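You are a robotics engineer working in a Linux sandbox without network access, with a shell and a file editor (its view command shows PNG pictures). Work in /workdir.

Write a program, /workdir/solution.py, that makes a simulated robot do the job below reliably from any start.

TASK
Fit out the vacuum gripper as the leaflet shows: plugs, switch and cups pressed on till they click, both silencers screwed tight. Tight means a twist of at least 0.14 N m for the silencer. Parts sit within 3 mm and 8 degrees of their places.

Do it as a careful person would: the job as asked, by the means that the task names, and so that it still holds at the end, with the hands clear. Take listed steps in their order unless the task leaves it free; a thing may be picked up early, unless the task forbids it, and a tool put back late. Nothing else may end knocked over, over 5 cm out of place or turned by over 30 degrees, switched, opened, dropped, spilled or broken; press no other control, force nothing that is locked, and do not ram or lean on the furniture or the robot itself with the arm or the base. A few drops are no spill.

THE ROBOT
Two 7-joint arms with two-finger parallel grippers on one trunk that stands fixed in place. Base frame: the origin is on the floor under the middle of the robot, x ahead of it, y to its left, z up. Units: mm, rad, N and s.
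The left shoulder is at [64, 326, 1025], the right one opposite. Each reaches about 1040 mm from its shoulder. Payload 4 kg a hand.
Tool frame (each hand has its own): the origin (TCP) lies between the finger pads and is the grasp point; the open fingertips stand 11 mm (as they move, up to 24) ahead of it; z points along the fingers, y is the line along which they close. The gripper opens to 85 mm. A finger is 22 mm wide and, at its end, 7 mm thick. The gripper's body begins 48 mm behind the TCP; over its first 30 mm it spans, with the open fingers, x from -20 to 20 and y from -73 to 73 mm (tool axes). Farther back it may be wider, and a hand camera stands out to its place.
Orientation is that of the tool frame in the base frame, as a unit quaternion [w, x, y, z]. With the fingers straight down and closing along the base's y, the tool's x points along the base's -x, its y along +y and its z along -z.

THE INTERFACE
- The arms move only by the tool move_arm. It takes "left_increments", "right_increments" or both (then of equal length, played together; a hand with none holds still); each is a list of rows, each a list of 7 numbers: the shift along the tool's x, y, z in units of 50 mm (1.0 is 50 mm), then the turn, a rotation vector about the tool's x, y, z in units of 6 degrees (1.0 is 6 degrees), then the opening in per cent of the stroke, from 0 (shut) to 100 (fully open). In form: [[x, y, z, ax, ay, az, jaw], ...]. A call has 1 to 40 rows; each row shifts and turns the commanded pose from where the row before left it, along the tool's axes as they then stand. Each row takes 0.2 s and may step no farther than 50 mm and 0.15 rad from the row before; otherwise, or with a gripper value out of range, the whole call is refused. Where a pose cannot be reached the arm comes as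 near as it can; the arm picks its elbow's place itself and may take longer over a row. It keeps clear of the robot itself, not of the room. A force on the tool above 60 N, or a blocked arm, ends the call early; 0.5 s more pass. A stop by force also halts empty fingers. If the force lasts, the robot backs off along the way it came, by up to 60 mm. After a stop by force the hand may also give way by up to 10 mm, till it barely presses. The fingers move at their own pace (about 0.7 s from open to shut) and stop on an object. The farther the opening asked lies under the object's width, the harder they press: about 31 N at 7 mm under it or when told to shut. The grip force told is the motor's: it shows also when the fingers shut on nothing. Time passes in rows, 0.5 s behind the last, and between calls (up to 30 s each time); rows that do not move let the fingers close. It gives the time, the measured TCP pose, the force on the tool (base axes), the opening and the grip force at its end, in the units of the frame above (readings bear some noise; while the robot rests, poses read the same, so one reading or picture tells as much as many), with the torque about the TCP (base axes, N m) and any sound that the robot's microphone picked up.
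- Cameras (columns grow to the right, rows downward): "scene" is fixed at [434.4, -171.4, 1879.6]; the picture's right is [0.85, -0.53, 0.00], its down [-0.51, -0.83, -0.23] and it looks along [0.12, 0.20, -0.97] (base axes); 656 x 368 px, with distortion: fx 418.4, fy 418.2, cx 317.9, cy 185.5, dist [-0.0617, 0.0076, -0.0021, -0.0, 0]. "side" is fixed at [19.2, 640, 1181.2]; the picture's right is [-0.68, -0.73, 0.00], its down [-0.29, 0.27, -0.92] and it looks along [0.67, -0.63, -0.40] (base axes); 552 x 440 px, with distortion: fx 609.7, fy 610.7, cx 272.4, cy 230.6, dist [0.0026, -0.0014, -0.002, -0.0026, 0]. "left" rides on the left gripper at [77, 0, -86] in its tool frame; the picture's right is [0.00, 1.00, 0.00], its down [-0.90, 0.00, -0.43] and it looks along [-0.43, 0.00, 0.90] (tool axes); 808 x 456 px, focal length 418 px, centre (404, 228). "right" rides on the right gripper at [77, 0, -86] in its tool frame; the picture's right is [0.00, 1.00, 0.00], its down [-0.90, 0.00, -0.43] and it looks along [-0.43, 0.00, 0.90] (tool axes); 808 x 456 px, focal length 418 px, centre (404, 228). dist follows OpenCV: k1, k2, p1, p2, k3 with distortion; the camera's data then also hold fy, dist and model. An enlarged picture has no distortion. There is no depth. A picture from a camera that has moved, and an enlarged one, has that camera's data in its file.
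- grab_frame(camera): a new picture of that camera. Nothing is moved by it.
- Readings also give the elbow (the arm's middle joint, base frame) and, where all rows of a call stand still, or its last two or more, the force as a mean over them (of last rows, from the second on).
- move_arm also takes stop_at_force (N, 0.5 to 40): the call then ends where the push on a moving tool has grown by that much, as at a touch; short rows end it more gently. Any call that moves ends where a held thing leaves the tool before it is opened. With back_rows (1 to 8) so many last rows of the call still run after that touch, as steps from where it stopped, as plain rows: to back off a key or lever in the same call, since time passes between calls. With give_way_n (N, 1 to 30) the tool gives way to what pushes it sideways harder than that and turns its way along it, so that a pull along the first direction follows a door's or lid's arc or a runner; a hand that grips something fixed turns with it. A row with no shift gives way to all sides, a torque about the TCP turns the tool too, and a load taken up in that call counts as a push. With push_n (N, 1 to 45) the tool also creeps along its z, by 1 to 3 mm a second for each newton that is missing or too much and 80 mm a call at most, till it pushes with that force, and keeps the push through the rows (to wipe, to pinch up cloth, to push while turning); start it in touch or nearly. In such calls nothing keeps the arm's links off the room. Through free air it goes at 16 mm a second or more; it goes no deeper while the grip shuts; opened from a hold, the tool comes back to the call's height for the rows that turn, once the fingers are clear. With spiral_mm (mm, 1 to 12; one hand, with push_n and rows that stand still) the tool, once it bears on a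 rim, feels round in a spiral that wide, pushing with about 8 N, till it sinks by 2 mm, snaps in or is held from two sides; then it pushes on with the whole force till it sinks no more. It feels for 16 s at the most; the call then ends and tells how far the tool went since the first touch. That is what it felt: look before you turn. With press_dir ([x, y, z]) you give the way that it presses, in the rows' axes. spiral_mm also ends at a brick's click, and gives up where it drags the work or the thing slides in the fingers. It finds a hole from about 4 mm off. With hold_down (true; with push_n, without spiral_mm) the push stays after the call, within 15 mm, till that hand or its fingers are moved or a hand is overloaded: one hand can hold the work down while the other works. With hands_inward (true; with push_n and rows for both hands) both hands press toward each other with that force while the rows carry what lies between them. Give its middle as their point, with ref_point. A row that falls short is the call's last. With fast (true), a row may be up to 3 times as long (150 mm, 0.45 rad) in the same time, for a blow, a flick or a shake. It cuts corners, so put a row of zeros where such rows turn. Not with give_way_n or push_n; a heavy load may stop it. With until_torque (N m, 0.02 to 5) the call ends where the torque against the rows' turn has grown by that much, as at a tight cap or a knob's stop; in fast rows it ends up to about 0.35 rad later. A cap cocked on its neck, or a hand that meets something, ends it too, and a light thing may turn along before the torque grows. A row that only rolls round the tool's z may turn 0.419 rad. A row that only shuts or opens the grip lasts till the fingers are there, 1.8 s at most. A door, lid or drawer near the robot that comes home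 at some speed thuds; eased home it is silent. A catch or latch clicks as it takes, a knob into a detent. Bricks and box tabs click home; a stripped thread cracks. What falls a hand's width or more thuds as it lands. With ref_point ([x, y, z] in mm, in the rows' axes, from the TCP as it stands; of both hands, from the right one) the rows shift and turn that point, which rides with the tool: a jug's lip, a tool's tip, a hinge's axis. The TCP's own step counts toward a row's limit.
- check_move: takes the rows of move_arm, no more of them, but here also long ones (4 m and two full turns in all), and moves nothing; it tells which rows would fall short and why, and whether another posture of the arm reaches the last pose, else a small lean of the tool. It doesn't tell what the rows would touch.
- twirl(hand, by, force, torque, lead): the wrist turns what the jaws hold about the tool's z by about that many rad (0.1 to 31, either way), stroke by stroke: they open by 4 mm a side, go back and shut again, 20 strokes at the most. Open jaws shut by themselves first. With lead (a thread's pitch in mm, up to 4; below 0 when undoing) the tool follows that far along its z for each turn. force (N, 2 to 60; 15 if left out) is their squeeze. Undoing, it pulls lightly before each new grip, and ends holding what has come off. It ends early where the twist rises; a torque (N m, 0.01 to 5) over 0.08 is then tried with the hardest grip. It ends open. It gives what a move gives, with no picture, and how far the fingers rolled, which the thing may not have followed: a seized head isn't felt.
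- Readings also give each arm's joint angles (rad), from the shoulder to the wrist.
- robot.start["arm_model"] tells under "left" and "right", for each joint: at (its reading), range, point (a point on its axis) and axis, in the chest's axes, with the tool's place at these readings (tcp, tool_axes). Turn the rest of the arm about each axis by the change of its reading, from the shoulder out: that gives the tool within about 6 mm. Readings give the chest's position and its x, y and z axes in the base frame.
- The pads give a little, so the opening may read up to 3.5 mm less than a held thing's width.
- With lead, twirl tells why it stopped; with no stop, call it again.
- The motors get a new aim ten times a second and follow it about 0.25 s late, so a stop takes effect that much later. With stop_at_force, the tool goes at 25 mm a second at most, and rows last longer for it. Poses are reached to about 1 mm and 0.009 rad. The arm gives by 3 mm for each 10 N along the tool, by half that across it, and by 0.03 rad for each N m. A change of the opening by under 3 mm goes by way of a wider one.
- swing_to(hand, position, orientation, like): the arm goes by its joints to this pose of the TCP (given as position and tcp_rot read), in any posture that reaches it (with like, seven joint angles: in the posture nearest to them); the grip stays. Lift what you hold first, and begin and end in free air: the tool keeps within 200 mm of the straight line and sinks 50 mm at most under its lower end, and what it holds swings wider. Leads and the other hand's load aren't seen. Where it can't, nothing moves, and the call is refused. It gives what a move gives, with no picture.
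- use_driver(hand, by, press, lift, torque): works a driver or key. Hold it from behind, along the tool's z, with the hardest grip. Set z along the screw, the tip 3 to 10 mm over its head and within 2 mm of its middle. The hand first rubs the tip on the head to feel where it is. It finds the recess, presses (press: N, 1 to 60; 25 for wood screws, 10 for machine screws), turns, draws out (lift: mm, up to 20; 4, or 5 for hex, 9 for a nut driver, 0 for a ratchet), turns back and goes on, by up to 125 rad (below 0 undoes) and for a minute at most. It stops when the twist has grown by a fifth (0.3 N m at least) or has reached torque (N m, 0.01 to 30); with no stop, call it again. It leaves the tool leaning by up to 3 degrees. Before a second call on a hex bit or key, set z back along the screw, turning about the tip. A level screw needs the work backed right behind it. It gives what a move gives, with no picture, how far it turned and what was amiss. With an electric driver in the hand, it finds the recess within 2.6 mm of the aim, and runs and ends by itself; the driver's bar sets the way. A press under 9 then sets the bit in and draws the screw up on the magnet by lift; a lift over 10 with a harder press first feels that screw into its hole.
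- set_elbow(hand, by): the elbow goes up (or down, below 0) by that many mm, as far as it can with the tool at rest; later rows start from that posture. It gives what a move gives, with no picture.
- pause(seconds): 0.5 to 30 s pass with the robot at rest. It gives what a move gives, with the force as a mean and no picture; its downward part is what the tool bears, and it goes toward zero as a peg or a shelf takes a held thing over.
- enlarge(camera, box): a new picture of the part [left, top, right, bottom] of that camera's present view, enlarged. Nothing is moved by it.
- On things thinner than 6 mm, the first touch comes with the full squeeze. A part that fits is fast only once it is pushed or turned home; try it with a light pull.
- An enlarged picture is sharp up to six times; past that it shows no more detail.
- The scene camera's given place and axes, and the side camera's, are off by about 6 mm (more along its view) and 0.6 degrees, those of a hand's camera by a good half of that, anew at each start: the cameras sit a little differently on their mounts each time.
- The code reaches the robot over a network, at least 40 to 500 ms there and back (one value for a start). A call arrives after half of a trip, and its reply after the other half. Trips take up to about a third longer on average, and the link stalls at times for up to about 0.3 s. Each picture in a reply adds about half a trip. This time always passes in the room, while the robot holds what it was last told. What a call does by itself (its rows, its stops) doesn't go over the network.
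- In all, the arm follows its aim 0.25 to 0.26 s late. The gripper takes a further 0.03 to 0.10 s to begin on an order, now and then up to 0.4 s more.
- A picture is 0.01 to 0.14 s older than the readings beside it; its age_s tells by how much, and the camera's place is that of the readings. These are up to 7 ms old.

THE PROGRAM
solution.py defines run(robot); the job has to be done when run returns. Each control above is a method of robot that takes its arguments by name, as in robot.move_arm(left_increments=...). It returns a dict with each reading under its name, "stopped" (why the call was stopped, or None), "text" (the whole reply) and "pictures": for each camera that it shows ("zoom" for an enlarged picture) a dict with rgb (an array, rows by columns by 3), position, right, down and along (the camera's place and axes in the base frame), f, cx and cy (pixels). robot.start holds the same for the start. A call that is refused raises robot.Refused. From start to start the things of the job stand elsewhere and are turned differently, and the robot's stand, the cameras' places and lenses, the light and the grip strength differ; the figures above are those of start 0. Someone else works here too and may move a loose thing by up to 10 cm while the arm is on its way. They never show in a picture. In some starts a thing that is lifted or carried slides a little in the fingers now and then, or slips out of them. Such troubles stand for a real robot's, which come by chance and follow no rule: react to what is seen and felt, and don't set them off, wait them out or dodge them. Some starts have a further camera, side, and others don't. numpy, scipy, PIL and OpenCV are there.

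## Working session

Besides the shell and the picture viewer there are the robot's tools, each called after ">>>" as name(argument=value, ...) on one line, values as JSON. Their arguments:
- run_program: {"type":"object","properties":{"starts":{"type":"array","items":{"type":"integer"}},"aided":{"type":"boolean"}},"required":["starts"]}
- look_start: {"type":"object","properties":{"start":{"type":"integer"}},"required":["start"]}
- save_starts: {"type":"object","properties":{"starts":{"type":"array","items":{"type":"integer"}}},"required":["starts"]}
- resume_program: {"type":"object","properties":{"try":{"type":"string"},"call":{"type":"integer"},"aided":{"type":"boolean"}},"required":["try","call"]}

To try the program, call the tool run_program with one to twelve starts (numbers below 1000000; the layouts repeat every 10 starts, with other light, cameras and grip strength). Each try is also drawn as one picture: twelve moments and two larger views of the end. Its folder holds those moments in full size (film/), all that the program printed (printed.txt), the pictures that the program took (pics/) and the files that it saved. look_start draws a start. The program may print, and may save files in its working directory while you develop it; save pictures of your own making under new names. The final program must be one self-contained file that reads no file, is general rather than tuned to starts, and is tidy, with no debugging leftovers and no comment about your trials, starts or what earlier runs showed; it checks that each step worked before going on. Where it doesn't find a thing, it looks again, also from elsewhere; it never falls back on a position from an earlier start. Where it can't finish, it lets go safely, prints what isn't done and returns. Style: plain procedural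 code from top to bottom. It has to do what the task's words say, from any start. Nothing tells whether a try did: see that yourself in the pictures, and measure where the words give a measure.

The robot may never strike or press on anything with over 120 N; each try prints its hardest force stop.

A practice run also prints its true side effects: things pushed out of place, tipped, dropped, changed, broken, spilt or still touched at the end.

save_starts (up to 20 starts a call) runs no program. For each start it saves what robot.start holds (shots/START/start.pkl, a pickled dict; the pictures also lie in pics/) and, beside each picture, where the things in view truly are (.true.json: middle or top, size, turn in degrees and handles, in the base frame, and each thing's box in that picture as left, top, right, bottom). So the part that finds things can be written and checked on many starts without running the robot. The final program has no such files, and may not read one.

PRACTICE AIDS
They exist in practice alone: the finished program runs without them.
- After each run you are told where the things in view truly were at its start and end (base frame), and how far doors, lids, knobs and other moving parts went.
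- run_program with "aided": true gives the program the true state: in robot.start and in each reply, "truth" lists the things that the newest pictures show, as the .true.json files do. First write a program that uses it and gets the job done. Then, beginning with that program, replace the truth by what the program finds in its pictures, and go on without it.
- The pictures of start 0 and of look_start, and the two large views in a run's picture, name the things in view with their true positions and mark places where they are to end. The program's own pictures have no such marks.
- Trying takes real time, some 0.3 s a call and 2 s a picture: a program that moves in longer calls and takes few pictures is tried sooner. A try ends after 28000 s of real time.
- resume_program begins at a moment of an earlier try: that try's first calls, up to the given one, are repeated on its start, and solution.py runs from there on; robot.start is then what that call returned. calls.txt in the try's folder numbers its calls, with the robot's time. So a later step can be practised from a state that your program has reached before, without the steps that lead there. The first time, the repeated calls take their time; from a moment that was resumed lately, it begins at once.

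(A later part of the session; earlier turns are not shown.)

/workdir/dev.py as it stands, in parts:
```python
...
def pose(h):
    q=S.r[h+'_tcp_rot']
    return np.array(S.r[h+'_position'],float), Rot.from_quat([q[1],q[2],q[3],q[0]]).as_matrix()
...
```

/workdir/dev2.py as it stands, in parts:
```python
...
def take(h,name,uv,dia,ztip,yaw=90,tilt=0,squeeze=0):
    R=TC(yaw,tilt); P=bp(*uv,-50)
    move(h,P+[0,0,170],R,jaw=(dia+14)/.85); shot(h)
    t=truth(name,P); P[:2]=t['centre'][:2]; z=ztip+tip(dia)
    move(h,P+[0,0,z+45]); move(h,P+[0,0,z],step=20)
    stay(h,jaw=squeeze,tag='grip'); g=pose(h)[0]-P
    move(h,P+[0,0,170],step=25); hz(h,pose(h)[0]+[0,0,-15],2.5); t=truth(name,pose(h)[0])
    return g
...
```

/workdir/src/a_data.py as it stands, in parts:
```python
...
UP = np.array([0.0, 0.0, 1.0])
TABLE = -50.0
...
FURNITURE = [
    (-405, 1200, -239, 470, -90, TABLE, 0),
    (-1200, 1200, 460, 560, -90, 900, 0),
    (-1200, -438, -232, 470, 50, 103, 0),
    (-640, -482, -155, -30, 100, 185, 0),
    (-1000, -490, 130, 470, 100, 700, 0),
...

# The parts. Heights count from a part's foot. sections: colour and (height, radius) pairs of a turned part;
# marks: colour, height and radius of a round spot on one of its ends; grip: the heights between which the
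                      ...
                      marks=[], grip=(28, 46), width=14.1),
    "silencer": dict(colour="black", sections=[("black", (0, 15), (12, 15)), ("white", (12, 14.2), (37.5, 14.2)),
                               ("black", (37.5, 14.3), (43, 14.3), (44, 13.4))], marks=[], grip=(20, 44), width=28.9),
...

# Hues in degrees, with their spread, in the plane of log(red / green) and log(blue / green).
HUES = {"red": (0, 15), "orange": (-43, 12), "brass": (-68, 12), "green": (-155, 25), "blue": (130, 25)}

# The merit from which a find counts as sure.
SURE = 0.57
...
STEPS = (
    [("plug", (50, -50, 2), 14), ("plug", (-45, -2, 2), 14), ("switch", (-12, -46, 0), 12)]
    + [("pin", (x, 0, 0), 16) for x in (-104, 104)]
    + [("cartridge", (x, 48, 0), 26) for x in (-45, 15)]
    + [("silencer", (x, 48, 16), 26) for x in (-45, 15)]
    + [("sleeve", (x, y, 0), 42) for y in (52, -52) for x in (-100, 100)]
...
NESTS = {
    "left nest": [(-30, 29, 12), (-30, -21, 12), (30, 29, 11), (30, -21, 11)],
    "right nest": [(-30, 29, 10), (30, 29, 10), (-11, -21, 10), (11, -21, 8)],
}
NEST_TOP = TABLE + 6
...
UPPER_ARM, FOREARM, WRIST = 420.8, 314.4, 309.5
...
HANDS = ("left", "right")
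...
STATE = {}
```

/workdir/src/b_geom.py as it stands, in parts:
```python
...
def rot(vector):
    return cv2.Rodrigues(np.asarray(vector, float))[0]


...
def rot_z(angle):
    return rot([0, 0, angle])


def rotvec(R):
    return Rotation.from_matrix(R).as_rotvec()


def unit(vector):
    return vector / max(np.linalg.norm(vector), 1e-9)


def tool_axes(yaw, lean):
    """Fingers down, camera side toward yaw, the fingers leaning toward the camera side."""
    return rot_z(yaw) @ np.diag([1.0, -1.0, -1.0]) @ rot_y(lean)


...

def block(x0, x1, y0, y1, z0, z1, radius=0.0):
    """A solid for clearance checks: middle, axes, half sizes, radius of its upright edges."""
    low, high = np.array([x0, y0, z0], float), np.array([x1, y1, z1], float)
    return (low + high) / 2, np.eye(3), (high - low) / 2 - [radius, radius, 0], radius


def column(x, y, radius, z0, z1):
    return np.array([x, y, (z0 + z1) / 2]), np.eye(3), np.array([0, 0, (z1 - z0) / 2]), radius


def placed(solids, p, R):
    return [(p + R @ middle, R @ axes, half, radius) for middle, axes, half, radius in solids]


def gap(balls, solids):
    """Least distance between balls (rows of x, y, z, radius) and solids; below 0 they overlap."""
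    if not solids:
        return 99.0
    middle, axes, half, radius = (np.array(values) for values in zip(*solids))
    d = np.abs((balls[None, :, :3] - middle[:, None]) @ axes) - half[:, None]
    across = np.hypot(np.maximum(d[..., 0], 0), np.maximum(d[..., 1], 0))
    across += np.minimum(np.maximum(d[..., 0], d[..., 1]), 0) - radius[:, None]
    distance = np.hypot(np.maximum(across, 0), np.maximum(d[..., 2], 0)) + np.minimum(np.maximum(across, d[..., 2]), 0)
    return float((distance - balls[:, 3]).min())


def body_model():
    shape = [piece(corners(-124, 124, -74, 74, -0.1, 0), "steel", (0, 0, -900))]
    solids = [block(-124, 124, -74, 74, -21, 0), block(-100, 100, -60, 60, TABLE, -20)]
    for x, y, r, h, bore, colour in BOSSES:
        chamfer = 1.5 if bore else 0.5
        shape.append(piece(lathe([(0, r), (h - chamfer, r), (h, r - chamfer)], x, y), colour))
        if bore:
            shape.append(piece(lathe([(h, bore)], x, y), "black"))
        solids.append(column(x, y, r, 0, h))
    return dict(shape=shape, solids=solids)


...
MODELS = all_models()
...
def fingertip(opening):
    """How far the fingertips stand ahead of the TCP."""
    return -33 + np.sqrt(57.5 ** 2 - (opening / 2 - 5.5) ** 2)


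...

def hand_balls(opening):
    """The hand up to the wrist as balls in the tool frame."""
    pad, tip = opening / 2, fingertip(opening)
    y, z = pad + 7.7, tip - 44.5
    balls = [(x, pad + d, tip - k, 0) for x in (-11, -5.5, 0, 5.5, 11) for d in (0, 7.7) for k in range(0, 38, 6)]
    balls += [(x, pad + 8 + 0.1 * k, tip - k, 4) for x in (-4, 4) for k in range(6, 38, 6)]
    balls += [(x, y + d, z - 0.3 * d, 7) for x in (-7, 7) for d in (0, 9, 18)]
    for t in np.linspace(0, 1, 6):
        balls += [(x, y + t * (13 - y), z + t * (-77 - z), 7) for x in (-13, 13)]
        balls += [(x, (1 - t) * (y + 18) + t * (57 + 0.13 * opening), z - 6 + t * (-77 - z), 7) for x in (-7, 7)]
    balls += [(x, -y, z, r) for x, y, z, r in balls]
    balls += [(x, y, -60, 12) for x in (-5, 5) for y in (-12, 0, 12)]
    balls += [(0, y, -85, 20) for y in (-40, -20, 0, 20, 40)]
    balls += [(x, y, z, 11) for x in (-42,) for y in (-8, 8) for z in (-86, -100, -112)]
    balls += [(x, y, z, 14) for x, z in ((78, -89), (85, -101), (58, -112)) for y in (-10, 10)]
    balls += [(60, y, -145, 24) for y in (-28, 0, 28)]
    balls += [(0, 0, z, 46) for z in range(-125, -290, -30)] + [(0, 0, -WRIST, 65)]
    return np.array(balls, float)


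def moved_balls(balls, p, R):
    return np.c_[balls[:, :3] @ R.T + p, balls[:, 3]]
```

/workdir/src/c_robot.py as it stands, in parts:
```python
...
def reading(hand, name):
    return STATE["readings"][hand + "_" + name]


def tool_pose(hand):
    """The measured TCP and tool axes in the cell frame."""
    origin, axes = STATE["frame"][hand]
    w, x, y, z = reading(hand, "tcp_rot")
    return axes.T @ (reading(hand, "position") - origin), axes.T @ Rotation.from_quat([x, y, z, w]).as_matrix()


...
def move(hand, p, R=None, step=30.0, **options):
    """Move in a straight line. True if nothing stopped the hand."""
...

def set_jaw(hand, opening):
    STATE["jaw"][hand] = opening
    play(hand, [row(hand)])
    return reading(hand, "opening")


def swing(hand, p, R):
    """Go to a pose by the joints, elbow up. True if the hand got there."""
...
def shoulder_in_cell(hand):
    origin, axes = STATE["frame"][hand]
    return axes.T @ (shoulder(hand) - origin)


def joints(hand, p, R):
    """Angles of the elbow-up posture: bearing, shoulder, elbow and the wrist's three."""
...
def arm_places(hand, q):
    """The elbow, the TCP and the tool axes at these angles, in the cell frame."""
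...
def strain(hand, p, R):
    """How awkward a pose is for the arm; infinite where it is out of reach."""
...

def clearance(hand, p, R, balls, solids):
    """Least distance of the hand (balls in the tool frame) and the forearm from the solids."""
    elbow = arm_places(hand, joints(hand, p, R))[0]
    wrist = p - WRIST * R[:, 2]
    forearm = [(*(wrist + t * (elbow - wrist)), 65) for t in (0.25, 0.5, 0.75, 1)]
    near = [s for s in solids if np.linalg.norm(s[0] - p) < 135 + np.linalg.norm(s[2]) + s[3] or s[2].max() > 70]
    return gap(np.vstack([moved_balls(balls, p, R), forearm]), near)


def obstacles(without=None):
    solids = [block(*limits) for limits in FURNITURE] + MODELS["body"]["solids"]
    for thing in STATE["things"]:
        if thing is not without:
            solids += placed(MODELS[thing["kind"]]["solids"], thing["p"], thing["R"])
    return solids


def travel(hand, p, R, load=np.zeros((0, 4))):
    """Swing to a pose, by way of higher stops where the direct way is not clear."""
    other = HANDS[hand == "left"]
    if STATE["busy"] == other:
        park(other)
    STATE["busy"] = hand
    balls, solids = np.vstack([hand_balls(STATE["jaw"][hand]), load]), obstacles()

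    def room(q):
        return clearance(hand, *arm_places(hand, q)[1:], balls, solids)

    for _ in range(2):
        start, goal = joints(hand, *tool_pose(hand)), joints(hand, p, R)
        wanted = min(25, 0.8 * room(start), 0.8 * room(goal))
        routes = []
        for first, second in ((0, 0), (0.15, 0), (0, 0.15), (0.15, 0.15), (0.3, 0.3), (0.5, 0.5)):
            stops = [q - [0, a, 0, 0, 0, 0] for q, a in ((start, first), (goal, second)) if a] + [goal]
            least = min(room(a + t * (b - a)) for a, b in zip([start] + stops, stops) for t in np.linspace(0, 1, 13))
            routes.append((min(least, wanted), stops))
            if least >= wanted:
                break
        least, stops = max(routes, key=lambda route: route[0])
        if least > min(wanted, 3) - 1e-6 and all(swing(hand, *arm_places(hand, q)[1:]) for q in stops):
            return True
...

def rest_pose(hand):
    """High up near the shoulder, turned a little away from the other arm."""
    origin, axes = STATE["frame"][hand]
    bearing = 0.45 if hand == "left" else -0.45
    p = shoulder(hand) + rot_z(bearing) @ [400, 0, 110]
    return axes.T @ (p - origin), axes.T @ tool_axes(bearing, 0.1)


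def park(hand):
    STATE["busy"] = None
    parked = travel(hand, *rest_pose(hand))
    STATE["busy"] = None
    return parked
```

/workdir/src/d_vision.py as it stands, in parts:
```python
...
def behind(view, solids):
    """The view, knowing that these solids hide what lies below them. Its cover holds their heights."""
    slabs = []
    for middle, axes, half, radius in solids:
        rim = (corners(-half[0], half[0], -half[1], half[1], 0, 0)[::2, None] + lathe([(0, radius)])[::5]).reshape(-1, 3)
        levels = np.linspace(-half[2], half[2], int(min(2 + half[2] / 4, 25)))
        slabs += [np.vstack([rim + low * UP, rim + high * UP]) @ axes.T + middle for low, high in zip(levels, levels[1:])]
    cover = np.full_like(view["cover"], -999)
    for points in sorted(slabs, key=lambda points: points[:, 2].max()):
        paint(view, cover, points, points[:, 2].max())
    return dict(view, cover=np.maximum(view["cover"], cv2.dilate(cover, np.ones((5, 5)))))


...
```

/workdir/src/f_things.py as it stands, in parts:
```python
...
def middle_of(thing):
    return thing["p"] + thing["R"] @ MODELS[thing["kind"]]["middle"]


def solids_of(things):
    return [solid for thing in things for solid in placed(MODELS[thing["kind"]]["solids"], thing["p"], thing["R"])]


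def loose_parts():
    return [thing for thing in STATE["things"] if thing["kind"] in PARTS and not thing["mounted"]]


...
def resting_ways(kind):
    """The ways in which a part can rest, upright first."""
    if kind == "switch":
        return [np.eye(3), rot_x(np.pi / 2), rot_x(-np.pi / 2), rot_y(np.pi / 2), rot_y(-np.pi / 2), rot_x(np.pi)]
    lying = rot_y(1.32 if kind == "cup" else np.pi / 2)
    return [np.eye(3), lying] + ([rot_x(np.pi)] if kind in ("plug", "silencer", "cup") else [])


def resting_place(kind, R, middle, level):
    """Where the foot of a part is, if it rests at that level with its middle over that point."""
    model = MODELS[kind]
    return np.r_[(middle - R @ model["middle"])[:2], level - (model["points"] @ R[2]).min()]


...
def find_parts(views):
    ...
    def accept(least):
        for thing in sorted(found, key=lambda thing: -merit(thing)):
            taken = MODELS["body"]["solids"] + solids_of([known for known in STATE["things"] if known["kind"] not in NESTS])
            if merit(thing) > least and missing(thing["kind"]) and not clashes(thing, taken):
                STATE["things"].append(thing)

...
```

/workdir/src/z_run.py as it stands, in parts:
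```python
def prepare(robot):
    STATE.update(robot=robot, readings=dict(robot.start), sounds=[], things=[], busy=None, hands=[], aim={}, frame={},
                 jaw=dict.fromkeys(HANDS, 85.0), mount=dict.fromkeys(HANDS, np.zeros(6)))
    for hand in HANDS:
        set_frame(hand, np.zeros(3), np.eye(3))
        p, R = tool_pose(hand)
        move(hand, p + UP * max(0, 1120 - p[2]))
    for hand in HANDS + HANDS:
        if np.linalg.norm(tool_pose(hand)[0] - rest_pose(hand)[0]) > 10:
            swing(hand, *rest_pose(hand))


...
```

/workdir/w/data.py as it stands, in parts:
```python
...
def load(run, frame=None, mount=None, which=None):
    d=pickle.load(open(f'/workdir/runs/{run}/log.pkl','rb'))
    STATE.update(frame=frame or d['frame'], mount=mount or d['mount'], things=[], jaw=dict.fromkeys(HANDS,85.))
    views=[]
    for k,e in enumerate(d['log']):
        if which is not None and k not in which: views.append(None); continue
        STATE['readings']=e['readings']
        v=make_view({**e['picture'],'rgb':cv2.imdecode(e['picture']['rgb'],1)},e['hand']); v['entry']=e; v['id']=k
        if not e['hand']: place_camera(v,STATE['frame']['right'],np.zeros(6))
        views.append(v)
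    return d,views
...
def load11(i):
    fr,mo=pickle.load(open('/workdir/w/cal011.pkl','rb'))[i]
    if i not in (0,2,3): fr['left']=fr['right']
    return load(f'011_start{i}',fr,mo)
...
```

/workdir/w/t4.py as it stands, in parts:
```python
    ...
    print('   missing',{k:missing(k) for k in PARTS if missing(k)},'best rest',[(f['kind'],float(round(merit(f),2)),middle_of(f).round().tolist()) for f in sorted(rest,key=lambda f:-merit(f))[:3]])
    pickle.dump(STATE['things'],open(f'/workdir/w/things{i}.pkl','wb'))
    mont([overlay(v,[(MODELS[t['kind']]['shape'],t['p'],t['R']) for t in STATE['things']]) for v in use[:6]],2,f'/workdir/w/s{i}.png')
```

```bash
cd /workdir && python3 - <<'E'
s=open('src/a_data.py').read()
a=s.index('# The parts.'); b=s.index('# Hues in')
s=s[:a]+'''# The parts; heights count from a part's foot. grip: the heights between which the fingers hold it; width: the
# opening at which they do; press: the most force for seating it. A turned part has sections (a colour and
# pairs of height and radius) and marks (colour, height and radius of a round spot on one of its ends).
PARTS = {
    "plug": dict(colour="red", grip=(12, 30), width=15.8, press=24, clicks=True, marks=[],
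                 sections=[("red", (0, 4.3), (1, 5), (12, 5)), ("red", (12, 8), (29.3, 8), (30, 7.4))]),
    "switch": dict(colour="green", grip=(12, 36), width=28, press=30, clicks=True),
    "pin": dict(colour="steel", grip=(14, 38), width=11.9, press=12, clicks=False, marks=[],
                sections=[("steel", (0, 5.3), (0.8, 6), (38, 6)), ("steel", (38, 6), (46, 1.7))]),
    "cartridge": dict(colour="orange", grip=(22, 46), width=14.1, press=14, clicks=False, marks=[],
                      sections=[("orange", (0, 6.3), (0.8, 7), (46, 7)), ("white", (46, 5), (52, 5))]),
    "silencer": dict(colour="black", grip=(16, 44), width=28.9, press=6, clicks=False, marks=[],
                     sections=[("black", (0, 15), (12, 15)), ("white", (12, 14.2), (37.5, 14.2)),
                               ("black", (37.5, 14.3), (43, 14.3), (44, 13.4))]),
    "sleeve": dict(colour="black", grip=(4, 30), width=21.6, press=12, clicks=False,
                   marks=[("black", 30, 6.7), ("black", 0, 6.7)],
                   sections=[("black", (0, 10), (0.6, 10.5), (29.4, 10.5), (30, 10))]),
    "cup": dict(colour="blue", grip=(20, 41), width=37.2, press=30, clicks=True, marks=[("blue", 25, 2.9)],
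                sections=[("brass", (0, 10.8), (16, 10.8)), ("blue", (16, 12.5), (20.5, 16.6), (25.5, 12.5)),
                          ("blue", (25.5, 12.5), (33.5, 19.6), (34, 19.6))]),
}

'''+s[b:]
s=s.replace('("silencer", (x, 48, 16), 26)','("silencer", (x, 48, 18.5), 26)')
s=s.replace('''# The merit from''','''# The silencers' thread: its pitch (mm), and the twist (N m) to which they are tightened.
PITCH, TIGHT = 1.5, 0.22

# Between places, all that the hand carries keeps above this height; and it never plans for less room than this.
CRUISE, LEAST_ROOM = 85.0, 1.4

# The merit from''')
open('src/a_data.py','w').write(s)

s=open('src/b_geom.py').read()
a=s.index('def block'); b=s.index('def body_model')
s=s[:a]+'''def block(x0, x1, y0, y1, z0, z1, radius=0.0):
    """A solid for clearance checks. Its rows: the middle, three of axes, half sizes, the radius of its upright edges."""
    low, high = np.array([x0, y0, z0], float), np.array([x1, y1, z1], float)
    return np.vstack([(low + high) / 2, np.eye(3), (high - low) / 2 - [radius, radius, 0], np.full(3, radius)])


def column(x, y, radius, z0, z1):
    return block(x - radius, x + radius, y - radius, y + radius, z0, z1, radius)


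def placed(solids, p, R):
    return [np.vstack([p + R @ solid[0], R @ solid[1:4], solid[4:]]) for solid in solids]


def distances(points, solids):
    """From each solid to each point; below 0 the point lies inside."""
    d = np.abs((points - solids[:, :1]) @ solids[:, 1:4]) - solids[:, 4:5]
    x, y, z = d[..., 0], d[..., 1], d[..., 2]
    across = np.sqrt(np.maximum(x, 0) ** 2 + np.maximum(y, 0) ** 2) + np.minimum(np.maximum(x, y), 0) - solids[:, 5, :1]
    return np.sqrt(np.maximum(across, 0) ** 2 + np.maximum(z, 0) ** 2) + np.minimum(np.maximum(across, z), 0)


def gap(balls, solids):
    """Least distance between balls (rows of x, y, z, radius) and solids; below 0 they overlap."""
    return float((distances(balls[:, :3], np.asarray(solids)) - balls[:, 3]).min()) if len(solids) and len(balls) else 99.0


'''+s[b:]
a=s.index('def hand_balls'); b=s.index('def moved_balls')
s=s[:a]+'''def hand_balls(opening):
    """The hand up to the wrist as balls in the tool frame; all but the fingers with some margin."""
    pad, tip = opening / 2, fingertip(opening)
    y, z = pad + 7.7, tip - 44.5
    balls = [(x, pad + d, tip - k, 0) for x in (-11, -5.5, 0, 5.5, 11) for d in (0, 7.7) for k in (0, 6, 13, 21, 29, 37)]
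    balls += [(x, pad + 8 + 0.1 * k, tip - k, 4) for x in (-4, 4) for k in range(6, 38, 6)]
    balls += [(x, y + d, z - 0.3 * d, 8.5) for x in (-7, 7) for d in (0, 9, 18)]
    for t in np.linspace(0, 1, 5):
        balls += [(x, y + t * (13 - y), z + t * (-77 - z), 8.5) for x in (-13, 13)]
        balls += [(x, (1 - t) * (y + 18) + t * (57 + 0.13 * opening), z - 6 + t * (-77 - z), 9) for x in (-7, 7)]
    balls += [(x, -y, z, r) for x, y, z, r in balls]
    balls += [(x, y, -60, 15) for x in (-5, 5) for y in (-12, 0, 12)]
    balls += [(0, y, -85, 25) for y in (-40, -20, 0, 20, 40)]
    balls += [(-42, y, z, 16) for y in (-8, 8) for z in (-86, -100, -112)]
    balls += [(x, y, z, 20) for x, z in ((78, -89), (85, -101), (58, -112)) for y in (-10, 10)]
    balls += [(60, y, -145, 30) for y in (-28, 0, 28)]
    balls += [(0, 0, z, 53) for z in range(-125, -290, -30)] + [(0, 0, -WRIST, 72)]
    return np.array(balls, float)


'''+s[b:]
open('src/b_geom.py','w').write(s)

s=open('src/d_vision.py').read()
s=s.replace('''    for middle, axes, half, radius in solids:
''','''    for solid in solids:
        middle, axes, half, radius = solid[0], solid[1:4], solid[4], solid[5, 0]
''')
open('src/d_vision.py','w').write(s)

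s=open('src/c_robot.py').read()
a=s.index('def clearance'); b=s.index('def rest_pose')
s=s[:a]+'''def clearance(hand, p, R, balls, solids):
    """Least distance of the hand (balls in the tool frame) and the forearm from the solids, as far as it matters."""
    elbow = arm_places(hand, joints(hand, p, R))[0]
    wrist = p - WRIST * R[:, 2]
    balls = np.vstack([moved_balls(balls, p, R), [(*(wrist + t * (elbow - wrist)), 70) for t in (0.25, 0.5, 0.75, 1)]])
    front = np.linalg.norm(balls[:, :3] - p, axis=1) < 45
    away = distances(p[None], solids)[:, 0]
    return min(gap(balls[front], solids[away < 75]), gap(balls[~front], solids[(away < 150) | (solids[:, 4].max(1) > 70)]))


def solids_of(things):
    return [solid for thing in things for solid in placed(MODELS[thing["kind"]]["solids"], thing["p"], thing["R"])]


def obstacles(without=None):
    others = [thing for thing in STATE["things"] if thing is not without and thing is not STATE["held"]]
    return np.array([block(*limits) for limits in FURNITURE] + MODELS["body"]["solids"] + solids_of(others))


def load_balls(kind, hold, spare=0.0):
    """A held part as balls in the tool frame."""
    points = MODELS[kind]["points"][::5] @ hold[1].T + hold[0]
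    return np.c_[points, np.full(len(points), spare)]


def travel(hand, p, R):
    """Swing to a pose, by way of higher stops where the direct way is not clear."""
    other, held = HANDS[hand == "left"], STATE["held"]
    if STATE["busy"] == other and not park(other):
        return False
    STATE["busy"] = hand
    balls, solids = hand_balls(reading(hand, "opening")), obstacles()
    if held:
        balls = np.vstack([balls, load_balls(held["kind"], held["hold"])])

    def room(q):
        return clearance(hand, *arm_places(hand, q)[1:], balls, solids)

    for _ in range(2):
        start, goal = joints(hand, *tool_pose(hand)), joints(hand, p, R)
        wanted = min(20, 0.8 * room(start), 0.8 * room(goal))
        if np.abs(goal - start).max() < 0.12:
            return move(hand, p, R)
        routes = []
        for first, second in ((0, 0), (0.15, 0), (0, 0.15), (0.15, 0.15), (0.3, 0.3), (0.5, 0.5)):
            stops = [q - [0, a, 0, 0, 0, 0] for q, a in ((start, first), (goal, second)) if a] + [goal]
            least = min(room(a + t * (b - a)) for a, b in zip([start] + stops, stops) for t in np.linspace(0, 1, 17))
            routes.append((min(least, wanted), stops))
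            if least >= wanted:
                break
        least, stops = max(routes, key=lambda route: route[0])
        if least > min(wanted, 3) - 1e-6 and all(swing(hand, *arm_places(hand, q)[1:]) for q in stops):
            return True
        if held and not holding(hand):
            return False
        swing(hand, *arm_places(hand, joints(hand, *tool_pose(hand)) - [0, 0.2, 0, 0, 0, 0])[1:])
    return False


'''+s[b:]
s=s.replace('''def set_jaw(''','''def nudge(hand, shift, **options):
    return move(hand, STATE["aim"][hand][0] + shift, **options)


def settle(hand, p, R, within=0.4):
    """Correct the aim till the measured pose is the wanted one."""
    for attempt in range(4):
        (at, axes), (aim, aim_axes) = tool_pose(hand), STATE["aim"][hand]
        miss = p - at
        if np.linalg.norm(miss * [1, 1, 0.4]) < within and np.linalg.norm(rotvec(R @ axes.T)) < 0.012:
            break
        share = 1 if attempt < 2 else 0.6
        move(hand, aim + share * miss, rot(share * rotvec(R @ axes.T)) @ aim_axes, step=12)
    STATE["aim"][hand] = (np.array(p, float), R)


def force(hand):
    """The force on the tool in the cell frame."""
    return STATE["frame"][hand][1].T @ reading(hand, "ft_force")


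def holding(hand):
    return STATE["held"] is not None and abs(reading(hand, "opening") - STATE["held"]["width"]) < 6


def set_jaw(''')
open('src/c_robot.py','w').write(s)
s=open('src/f_things.py').read()
a=s.index('def solids_of'); b=s.index('def loose_parts')
s=s[:a]+s[b:]
s=s.replace('''            taken = MODELS["body"]["solids"] + solids_of([known for known in STATE["things"] if known["kind"] not in NESTS])
''','''            taken = [solid for solid in obstacles() if np.linalg.norm((solid[0] - thing["p"])[:2]) > 2.5 or solid[0, 2] != NEST_TOP + 6]
''')
open('src/f_things.py','w').write(s)
E
cat > src/g_plan.py <<'E'


# ---------------------------------------------------------------- planning grips

def grips(kind):
    """Ways to hold a part, best first. hold is the part's pose in the tool frame."""
    low, high = PARTS[kind]["grip"]
    found = []
    for quarter, lean in itertools.product(range(4 if kind == "switch" else 1), (0, 10, -10, 20, -20, 30, -30, 38, -38, 45, -45, 52)):
        width = 42 if quarter % 2 else PARTS[kind]["width"]
        R, tip = tool_axes(quarter * np.pi / 2, np.radians(lean)).T, fingertip(width)
        for aside, depth in itertools.product((0, -4, 4, -8, 8), (2, 4, 6, 9, 12, 15)):
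            p = np.array([aside, 0, tip - depth]) - (high - 9) * R[:, 2]
            axis = p + np.outer(np.arange(low, high, 0.5), R[:, 2])
            contact = ((np.abs(axis[:, 0]) < 11) & (axis[:, 2] < tip)).sum() / 2
            if contact >= 8.5 and (kind != "cup" or depth >= 6):
                cost = abs(lean) / (20 if lean > 0 else 14) + 0.15 * max(0, 21 - contact) + 0.012 * aside ** 2 + 0.3 * (quarter % 2)
                found.append(dict(cost=cost, family=(quarter, lean), hold=(p, R), width=width))
    return sorted(found, key=lambda grip: grip["cost"])


def tool_for(p, R, hold):
    """The tool's pose that puts a part, held so, at this pose."""
    axes = R @ hold[1].T
    return p - axes @ hold[0], axes


def easiest_turns(hand, kind, p, R, hold):
    """The part's poses that look alike, with what they cost the arm, easiest first."""
    alike = [R] if kind == "switch" else [R @ rot_z(a) for a in np.radians(np.arange(0, 360, 15))]
    options = [(strain(hand, *tool_for(p, axes, hold)), axes) for axes in alike if abs((axes @ hold[1][1])[2]) < 0.15]
    return sorted((option for option in options if np.isfinite(option[0])), key=lambda option: option[0])


def way_out(hand, p, R, direction, balls, load, solids):
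    """The least room on a straight way from a pose up to cruising height, and where that way ends."""
    lowest = moved_balls(np.vstack([balls, load]), p, R)[:, 2].min()
    end = p + direction * max(CRUISE - lowest, 15) / direction[2]
    if np.isinf(strain(hand, end, R)):
        return -1.0, end
    least, near = 99.0, solids[distances(p[None], solids)[:, 0] < 70]
    for share in np.linspace(0, 1, 9) ** 1.6:
        at = p + share * (end - p)
        least = min(least, clearance(hand, at, R, balls, solids))
        if least < LEAST_ROOM or direction[2] < 0.99 and gap(moved_balls(load, at, R), near) < -1.5:
            return -1.0, end
    return least, end


def best_access(hand, kind, p, turns, grip, solids, bound=np.inf):
    """The cheapest way for the hand to be at a part's place with this grip, and to get there and away."""
    best, load = None, load_balls(kind, grip["hold"])
    shut, opened = hand_balls(grip["width"]), {play: hand_balls(grip["width"] + play) for play in (12, 6)}
    for effort, axes in turns:
        if effort >= bound:
            break
        at, R = tool_for(p, axes, grip["hold"])
        room_shut = clearance(hand, at, R, shut, solids)
        if room_shut < LEAST_ROOM or effort + 0.5 * (5 - min(room_shut, 5)) >= bound:
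            continue
        slanted = [] if R[2, 2] < -0.99 or p[2] > -10 else [unit(UP - R[:, 2]), -R[:, 2]]
        for play, direction in itertools.product(opened, [UP] + slanted):
            cost = effort + (play < 12) * 0.8 + (direction[2] < 1) * 0.3
            if cost + 0.5 * (5 - min(room_shut, 5)) < bound:
                room, end = way_out(hand, at, R, direction, opened[play], load, solids)
                cost += 0.5 * (5 - min(room, room_shut, 5))
                if room > 0 and cost < bound:
                    bound, best = cost, dict(cost=cost, p=at, R=R, end=end, opening=grip["width"] + play, part_axes=axes)
    return best


def plan_transfer(thing, goals, bound=np.inf):
    """The cheapest hand and grip that take a part from where it is to one of the goals (place and axes)."""
    kind, solids, best, turns = thing["kind"], obstacles(thing), None, {}
    for grip, hand in itertools.product(grips(kind), STATE["hands"]):
        key = (hand, grip["family"])
        if key not in turns:
            turns[key] = [easiest_turns(hand, kind, p, R, grip["hold"]) for p, R in [(thing["p"], thing["R"])] + goals]
        here, *there = turns[key]
        if not here or not any(there):
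            continue
        cost = grip["cost"] + 0.7 * (hand != STATE["busy"])
        easiest = min(options[0][0] for options in there if options)
        pick = best_access(hand, kind, thing["p"], here, grip, solids, bound - cost - easiest - 0.1)
        for goal, options in zip(goals, there) if pick else ():
            place = best_access(hand, kind, goal[0], options, grip, solids, bound - cost - pick["cost"] - 0.1)
            if place:
                bound = cost + pick["cost"] + place["cost"]
                best = dict(cost=bound, thing=thing, hand=hand, grip=grip, pick=pick, goal=goal)
    return best


def free_spots(thing):
    """A few roomy places on the table where a part can be set down."""
    points = np.array([(x, y, TABLE + 12) for x in range(-320, 321, 20) for y in range(-190, 121, 20)], float)
    room = distances(points, obstacles(thing)[1:]).min(0)
    shoulders = [np.linalg.norm((points - shoulder_in_cell(hand))[:, :2], axis=1) for hand in STATE["hands"]]
    cost = np.abs(np.max(shoulders, 0) - 560) / 12 - np.minimum(room, 75) + np.abs(points[:, 0]) / 15
    cost += 99 * (np.linalg.norm((points - thing["p"])[:, :2], axis=1) < 50)
    spots = []
    for point in points[np.argsort(cost)]:
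        if len(spots) < 3 and all(np.linalg.norm(point - spot) > 90 for spot in spots):
            spots.append(point)
    return spots


def staging_goals(thing, upright):
    """Poses on the table from which a part is easy to take: upright, or lying with its top toward the arm."""
    goals, kind = [], thing["kind"]
    for spot in free_spots(thing):
        outward = spot - min(map(shoulder_in_cell, STATE["hands"]), key=lambda at: np.linalg.norm(at - spot))
        bearing = np.arctan2(outward[1], outward[0])
        if upright:
            poses = [rot_z(bearing + a) for a in np.radians(np.arange(0, 360, 45 if kind == "switch" else 360))]
        else:
            poses = [rot_z(bearing + np.pi - np.arctan2(way[1, 2], way[0, 2])) @ way for way in resting_ways(kind) if abs(way[2, 2]) < 0.9]
        goals += [(resting_place(kind, R, spot, TABLE), R) for R in poses]
    return goals


def plan_step(kind, seat):
    """What to do next to get a part of this kind to its seat: take it there, stand it up, turn it, or clear its neighbour away."""
    candidates = sorted((thing for thing in loose_parts() if thing["kind"] == kind), key=lambda thing: np.linalg.norm(thing["p"] - seat))
    best = None
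    for thing in candidates:
        best = plan_transfer(thing, [(seat, np.eye(3))], best["cost"] - 1 if best else 13) or best
    if best:
        return dict(best, to_seat=True)
    for upright, thing in itertools.product((True, False), candidates):
        if upright or thing["R"][2, 2] < 0.9:
            best = plan_transfer(thing, staging_goals(thing, upright))
            if best:
                return dict(best, to_seat=False)
    for thing in candidates:
        for other in sorted(loose_parts(), key=lambda other: np.linalg.norm(middle_of(other) - middle_of(thing)))[1:4]:
            best = plan_transfer(other, staging_goals(other, other["R"][2, 2] > 0.9))
            if best:
                return dict(best, to_seat=False)
    return None


def plan_strokes(thing):
    """The hand, grip and range of turns (from the first, clockwise) for screwing a silencer down."""
    solids, best, step = obstacles(thing), None, np.radians(10)
    for grip, hand in itertools.product(grips("silencer"), STATE["hands"]):
        if abs((grip["hold"][0] + 35 * grip["hold"][1][:, 2])[0]) > 1 or best and grip["cost"] > best["cost"]:
            continue
        balls = np.vstack([hand_balls(grip["width"]), hand_balls(grip["width"] + 10)])
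        poses = [tool_for(thing["p"] - 2 * UP, rot_z(-k * step), grip["hold"]) for k in range(36)]
        efforts = np.array([strain(hand, p, R) + (0 if clearance(hand, p, R, balls, solids) > 3 else np.inf) for p, R in poses])
        for first, count in itertools.product(range(36), range(5, 23, 2)):
            cost = grip["cost"] + 0.5 * efforts.take(range(first - 1, first + count + 2), mode="wrap").max() + 25 / count
            cost += 0.7 * (hand != STATE["busy"])
            if cost < (best["cost"] if best else np.inf):
                ends = [way_out(hand, *poses[k % 36], UP, balls, balls[:0], solids) for k in (first, first + count)]
                if min(room for room, _ in ends) > 0:
                    best = dict(cost=cost, hand=hand, grip=grip, first=-first * step, sweep=count * step, end=ends[0][1])
    return best
E
python3 - <<'E'
s=open('/workdir/src/z_run.py').read().replace("busy=None,","busy=None, held=None,");open('/workdir/src/z_run.py','w').write(s)
s=open('/workdir/w/data.py').read().replace("things=[], jaw","things=[], held=None, busy=None, jaw");open('/workdir/w/data.py','w').write(s)
E
./build.sh; cd w; cat > t6.py <<'E'
from data import *
def ang(R): return 'y%d l%d'%(np.degrees(np.arctan2(R[0,1],-R[1,1])),np.degrees(np.arcsin(R[2,0])))
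for i in map(int,sys.argv[1:]):
    fr,mo=pickle.load(open('/workdir/w/cal011.pkl','rb'))[i]
    STATE.update(frame=fr,mount=mo,things=pickle.load(open(f'things{i}.pkl','rb')),held=None,busy='right',hands=['right','left'] if i in(0,2,3) else ['right'])
    out=[];t0=time.time()
    for kind,seat,mouth in STEPS:
        for _ in range(4):
            t=time.time(); pl=plan_step(kind,np.array(seat,float)); dt=time.time()-t
            if not pl: out.append(f'!!!{kind} NO PLAN {dt:.0f}s'); break
            th=pl['thing']
            if pl['cost']>5 or not pl['to_seat'] or dt>8: out.append('%s%s %s c%.1f %s at%s %s o%d %.0fs'%('' if pl['to_seat'] else 'STAGE ',th['kind'],pl['hand'][0],pl['cost'],pl['grip']['family'],th['p'][:2].round(),ang(pl['pick']['R']),pl['pick']['opening']-pl['grip']['width'],dt)+('' if pl['to_seat'] else ' ->%s z%s'%(pl['goal'][0].round(),pl['goal'][1][:,2].round(1))))
            th['p'],th['R']=pl['goal']; STATE['busy']=pl['hand']
            if pl['to_seat']:
                th['mounted']=True
                if kind=='silencer':
                    t=time.time(); s=plan_strokes(th); out.append('screw '+(str((s['hand'],s['grip']['family'],round(s['sweep'],1),round(time.time()-t))) if s else 'NONE!!!'))
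                break
    print(i,'%.0fs'%(time.time()-t0),'\n   '.join(out).replace('np.float64',''),flush=True)
E
(OMP_NUM_THREADS=1 timeout 560 python3 t6.py 0 1 2 3 4 > o1 2>&1 &  OMP_NUM_THREADS=1 timeout 560 python3 t6.py 5 6 7 8 9 > o2 2>&1; wait); cat o1 o2
```

```text
0 202s STAGE cup r c0.0 (0, 0) at[381. -23.] y74 l0 o12 20s ->[  40. -190.  -50.] z[0. 0. 1.]
   STAGE cup r c0.0 (0, 0) at[ 227. -166.] y104 l0 o12 22s ->[ 180. -190.  -50.] z[0. 0. 1.]
   STAGE cup r c0.0 (0, 0) at[ 180. -190.] y103 l0 o12 22s ->[ 120. -190.  -50.] z[0. 0. 1.]
   STAGE sleeve r c0.1 (0, 0) at[ 138. -112.] y120 l0 o12 22s ->[ 220. -190.  -50.] z[0. 0. 1.]
   STAGE sleeve r c0.0 (0, 0) at[ 220. -190.] y99 l0 o12 13s ->[  20. -130.  -50.] z[0. 0. 1.]
   STAGE silencer r c0.0 (0, 0) at[  83. -116.] y104 l0 o12 13s ->[ 220. -190.  -50.] z[0. 0. 1.]
   STAGE silencer r c0.0 (0, 0) at[ 220. -190.] y99 l0 o12 13s ->[-100. -190.  -50.] z[0. 0. 1.]
   STAGE cup r c0.0 (0, 0) at[ 120. -190.] y110 l0 o12 12s ->[ 180. -190.  -50.] z[0. 0. 1.]
   screw ('left', (0, 30), (1.6), 12)
   screw ('right', (0, 20), (1.6), 12)
1 37s plug r c5.6 (0, -30) at[ 392. -139.] y90 l-30 o12 14s
   screw ('right', (0, 0), (3.7), 2)
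   screw ('right', (0, 0), (3.7), 2)
2 66s plug r c4.3 (0, -20) at[ 343. -107.] y120 l-20 o12 10s
   STAGE switch r c0.5 (0, 10) at[235.  90.] y90 l9 o12 1s ->[  60. -190.  -50.] z[0. 0. 1.]
   screw ('left', (0, 30), (1.6), 9)
   screw ('right', (0, 20), (1.6), 11)
3 141s plug r c1.6 (0, 0) at[376. -58.] y59 l0 o12 16s
   plug r c4.5 (0, -20) at[ 331. -150.] y165 l-20 o12 12s
   screw ('right', (0, 20), (1.6), 12)
   STAGE cup r c0.0 (0, 0) at[ 235. -166.] y90 l0 o12 20s ->[ -20. -190.  -50.] z[0. 0. 1.]
   STAGE sleeve r c0.1 (0, 0) at[ 178. -190.] y104 l0 o12 18s ->[-200. -190.  -50.] z[0. 0. 1.]
   STAGE cup r c1.1 (0, 20) at[320. 100.] y89 l19 o12 19s ->[ -60. -130.  -50.] z[0. 0. 1.]
   STAGE cup r c0.0 (0, 0) at[ 117. -153.] y104 l0 o12 17s ->[ 160. -190.  -50.] z[0. 0. 1.]
4 24s screw ('right', (0, 0), (3.7), 1)
   screw ('right', (0, 0), (3.7), 1)
5 41s STAGE silencer r c0.0 (0, 0) at[-231.   28.] y135 l0 o12 1s ->[-100. -170.  -50.] z[0. 0. 1.]
   STAGE cup r c0.2 (0, 0) at[-155.   33.] y164 l0 o12 1s ->[-200.   70.  -50.] z[0. 0. 1.]
   STAGE cup r c0.0 (0, 0) at[-200.   70.] y128 l0 o12 1s ->[220.  90. -50.] z[0. 0. 1.]
   STAGE sleeve r c0.0 (0, 0) at[-245. -204.] y150 l0 o12 1s ->[-200.   70.  -50.] z[0. 0. 1.]
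   STAGE silencer r c0.0 (0, 0) at[-100. -170.] y138 l0 o12 1s ->[-160. -190.  -50.] z[0. 0. 1.]
   STAGE silencer r c0.0 (0, 0) at[-160. -190.] y145 l0 o12 1s ->[-100. -170.  -50.] z[0. 0. 1.]
   STAGE silencer r c0.0 (0, 0) at[-100. -170.] y138 l0 o12 1s ->[-160. -190.  -50.] z[0. 0. 1.]
   STAGE silencer r c0.0 (0, 0) at[-160. -190.] y145 l0 o12 1s ->[-100. -170.  -50.] z[0. 0. 1.]
   screw ('right', (0, 0), (3.7), 2)
   screw ('right', (0, 0), (3.7), 2)
6 41s STAGE cup r c1.7 (0, -20) at[391. -89.] y45 l-20 o12 4s ->[240.  70. -50.] z[0. 0. 1.]
   STAGE sleeve r c0.3 (0, 0) at[157.  58.] y14 l0 o12 2s ->[-200.  110.  -50.] z[0. 0. 1.]
   STAGE cup r c0.0 (0, 0) at[240.  70.] y70 l0 o12 2s ->[180.  70. -50.] z[0. 0. 1.]
   STAGE cup r c0.0 (0, 0) at[180.  70.] y76 l0 o12 2s ->[240.  70. -50.] z[0. 0. 1.]
   screw ('right', (0, 0), (3.7), 2)
   screw ('right', (0, 0), (3.7), 2)
7 34s screw ('right', (0, 0), (3.7), 2)
   screw ('right', (0, 0), (3.7), 2)
8 32s STAGE switch r c7.5 (3, -45) at[231. -28.] y-178 l45 o6 1s ->[240.  90. -50.] z[0. 0. 1.]
   screw ('right', (0, 0), (3.7), 2)
   screw ('right', (0, 0), (3.7), 2)
9 34s screw ('right', (0, 0), (3.7), 2)
   screw ('right', (0, 0), (3.7), 2)
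```

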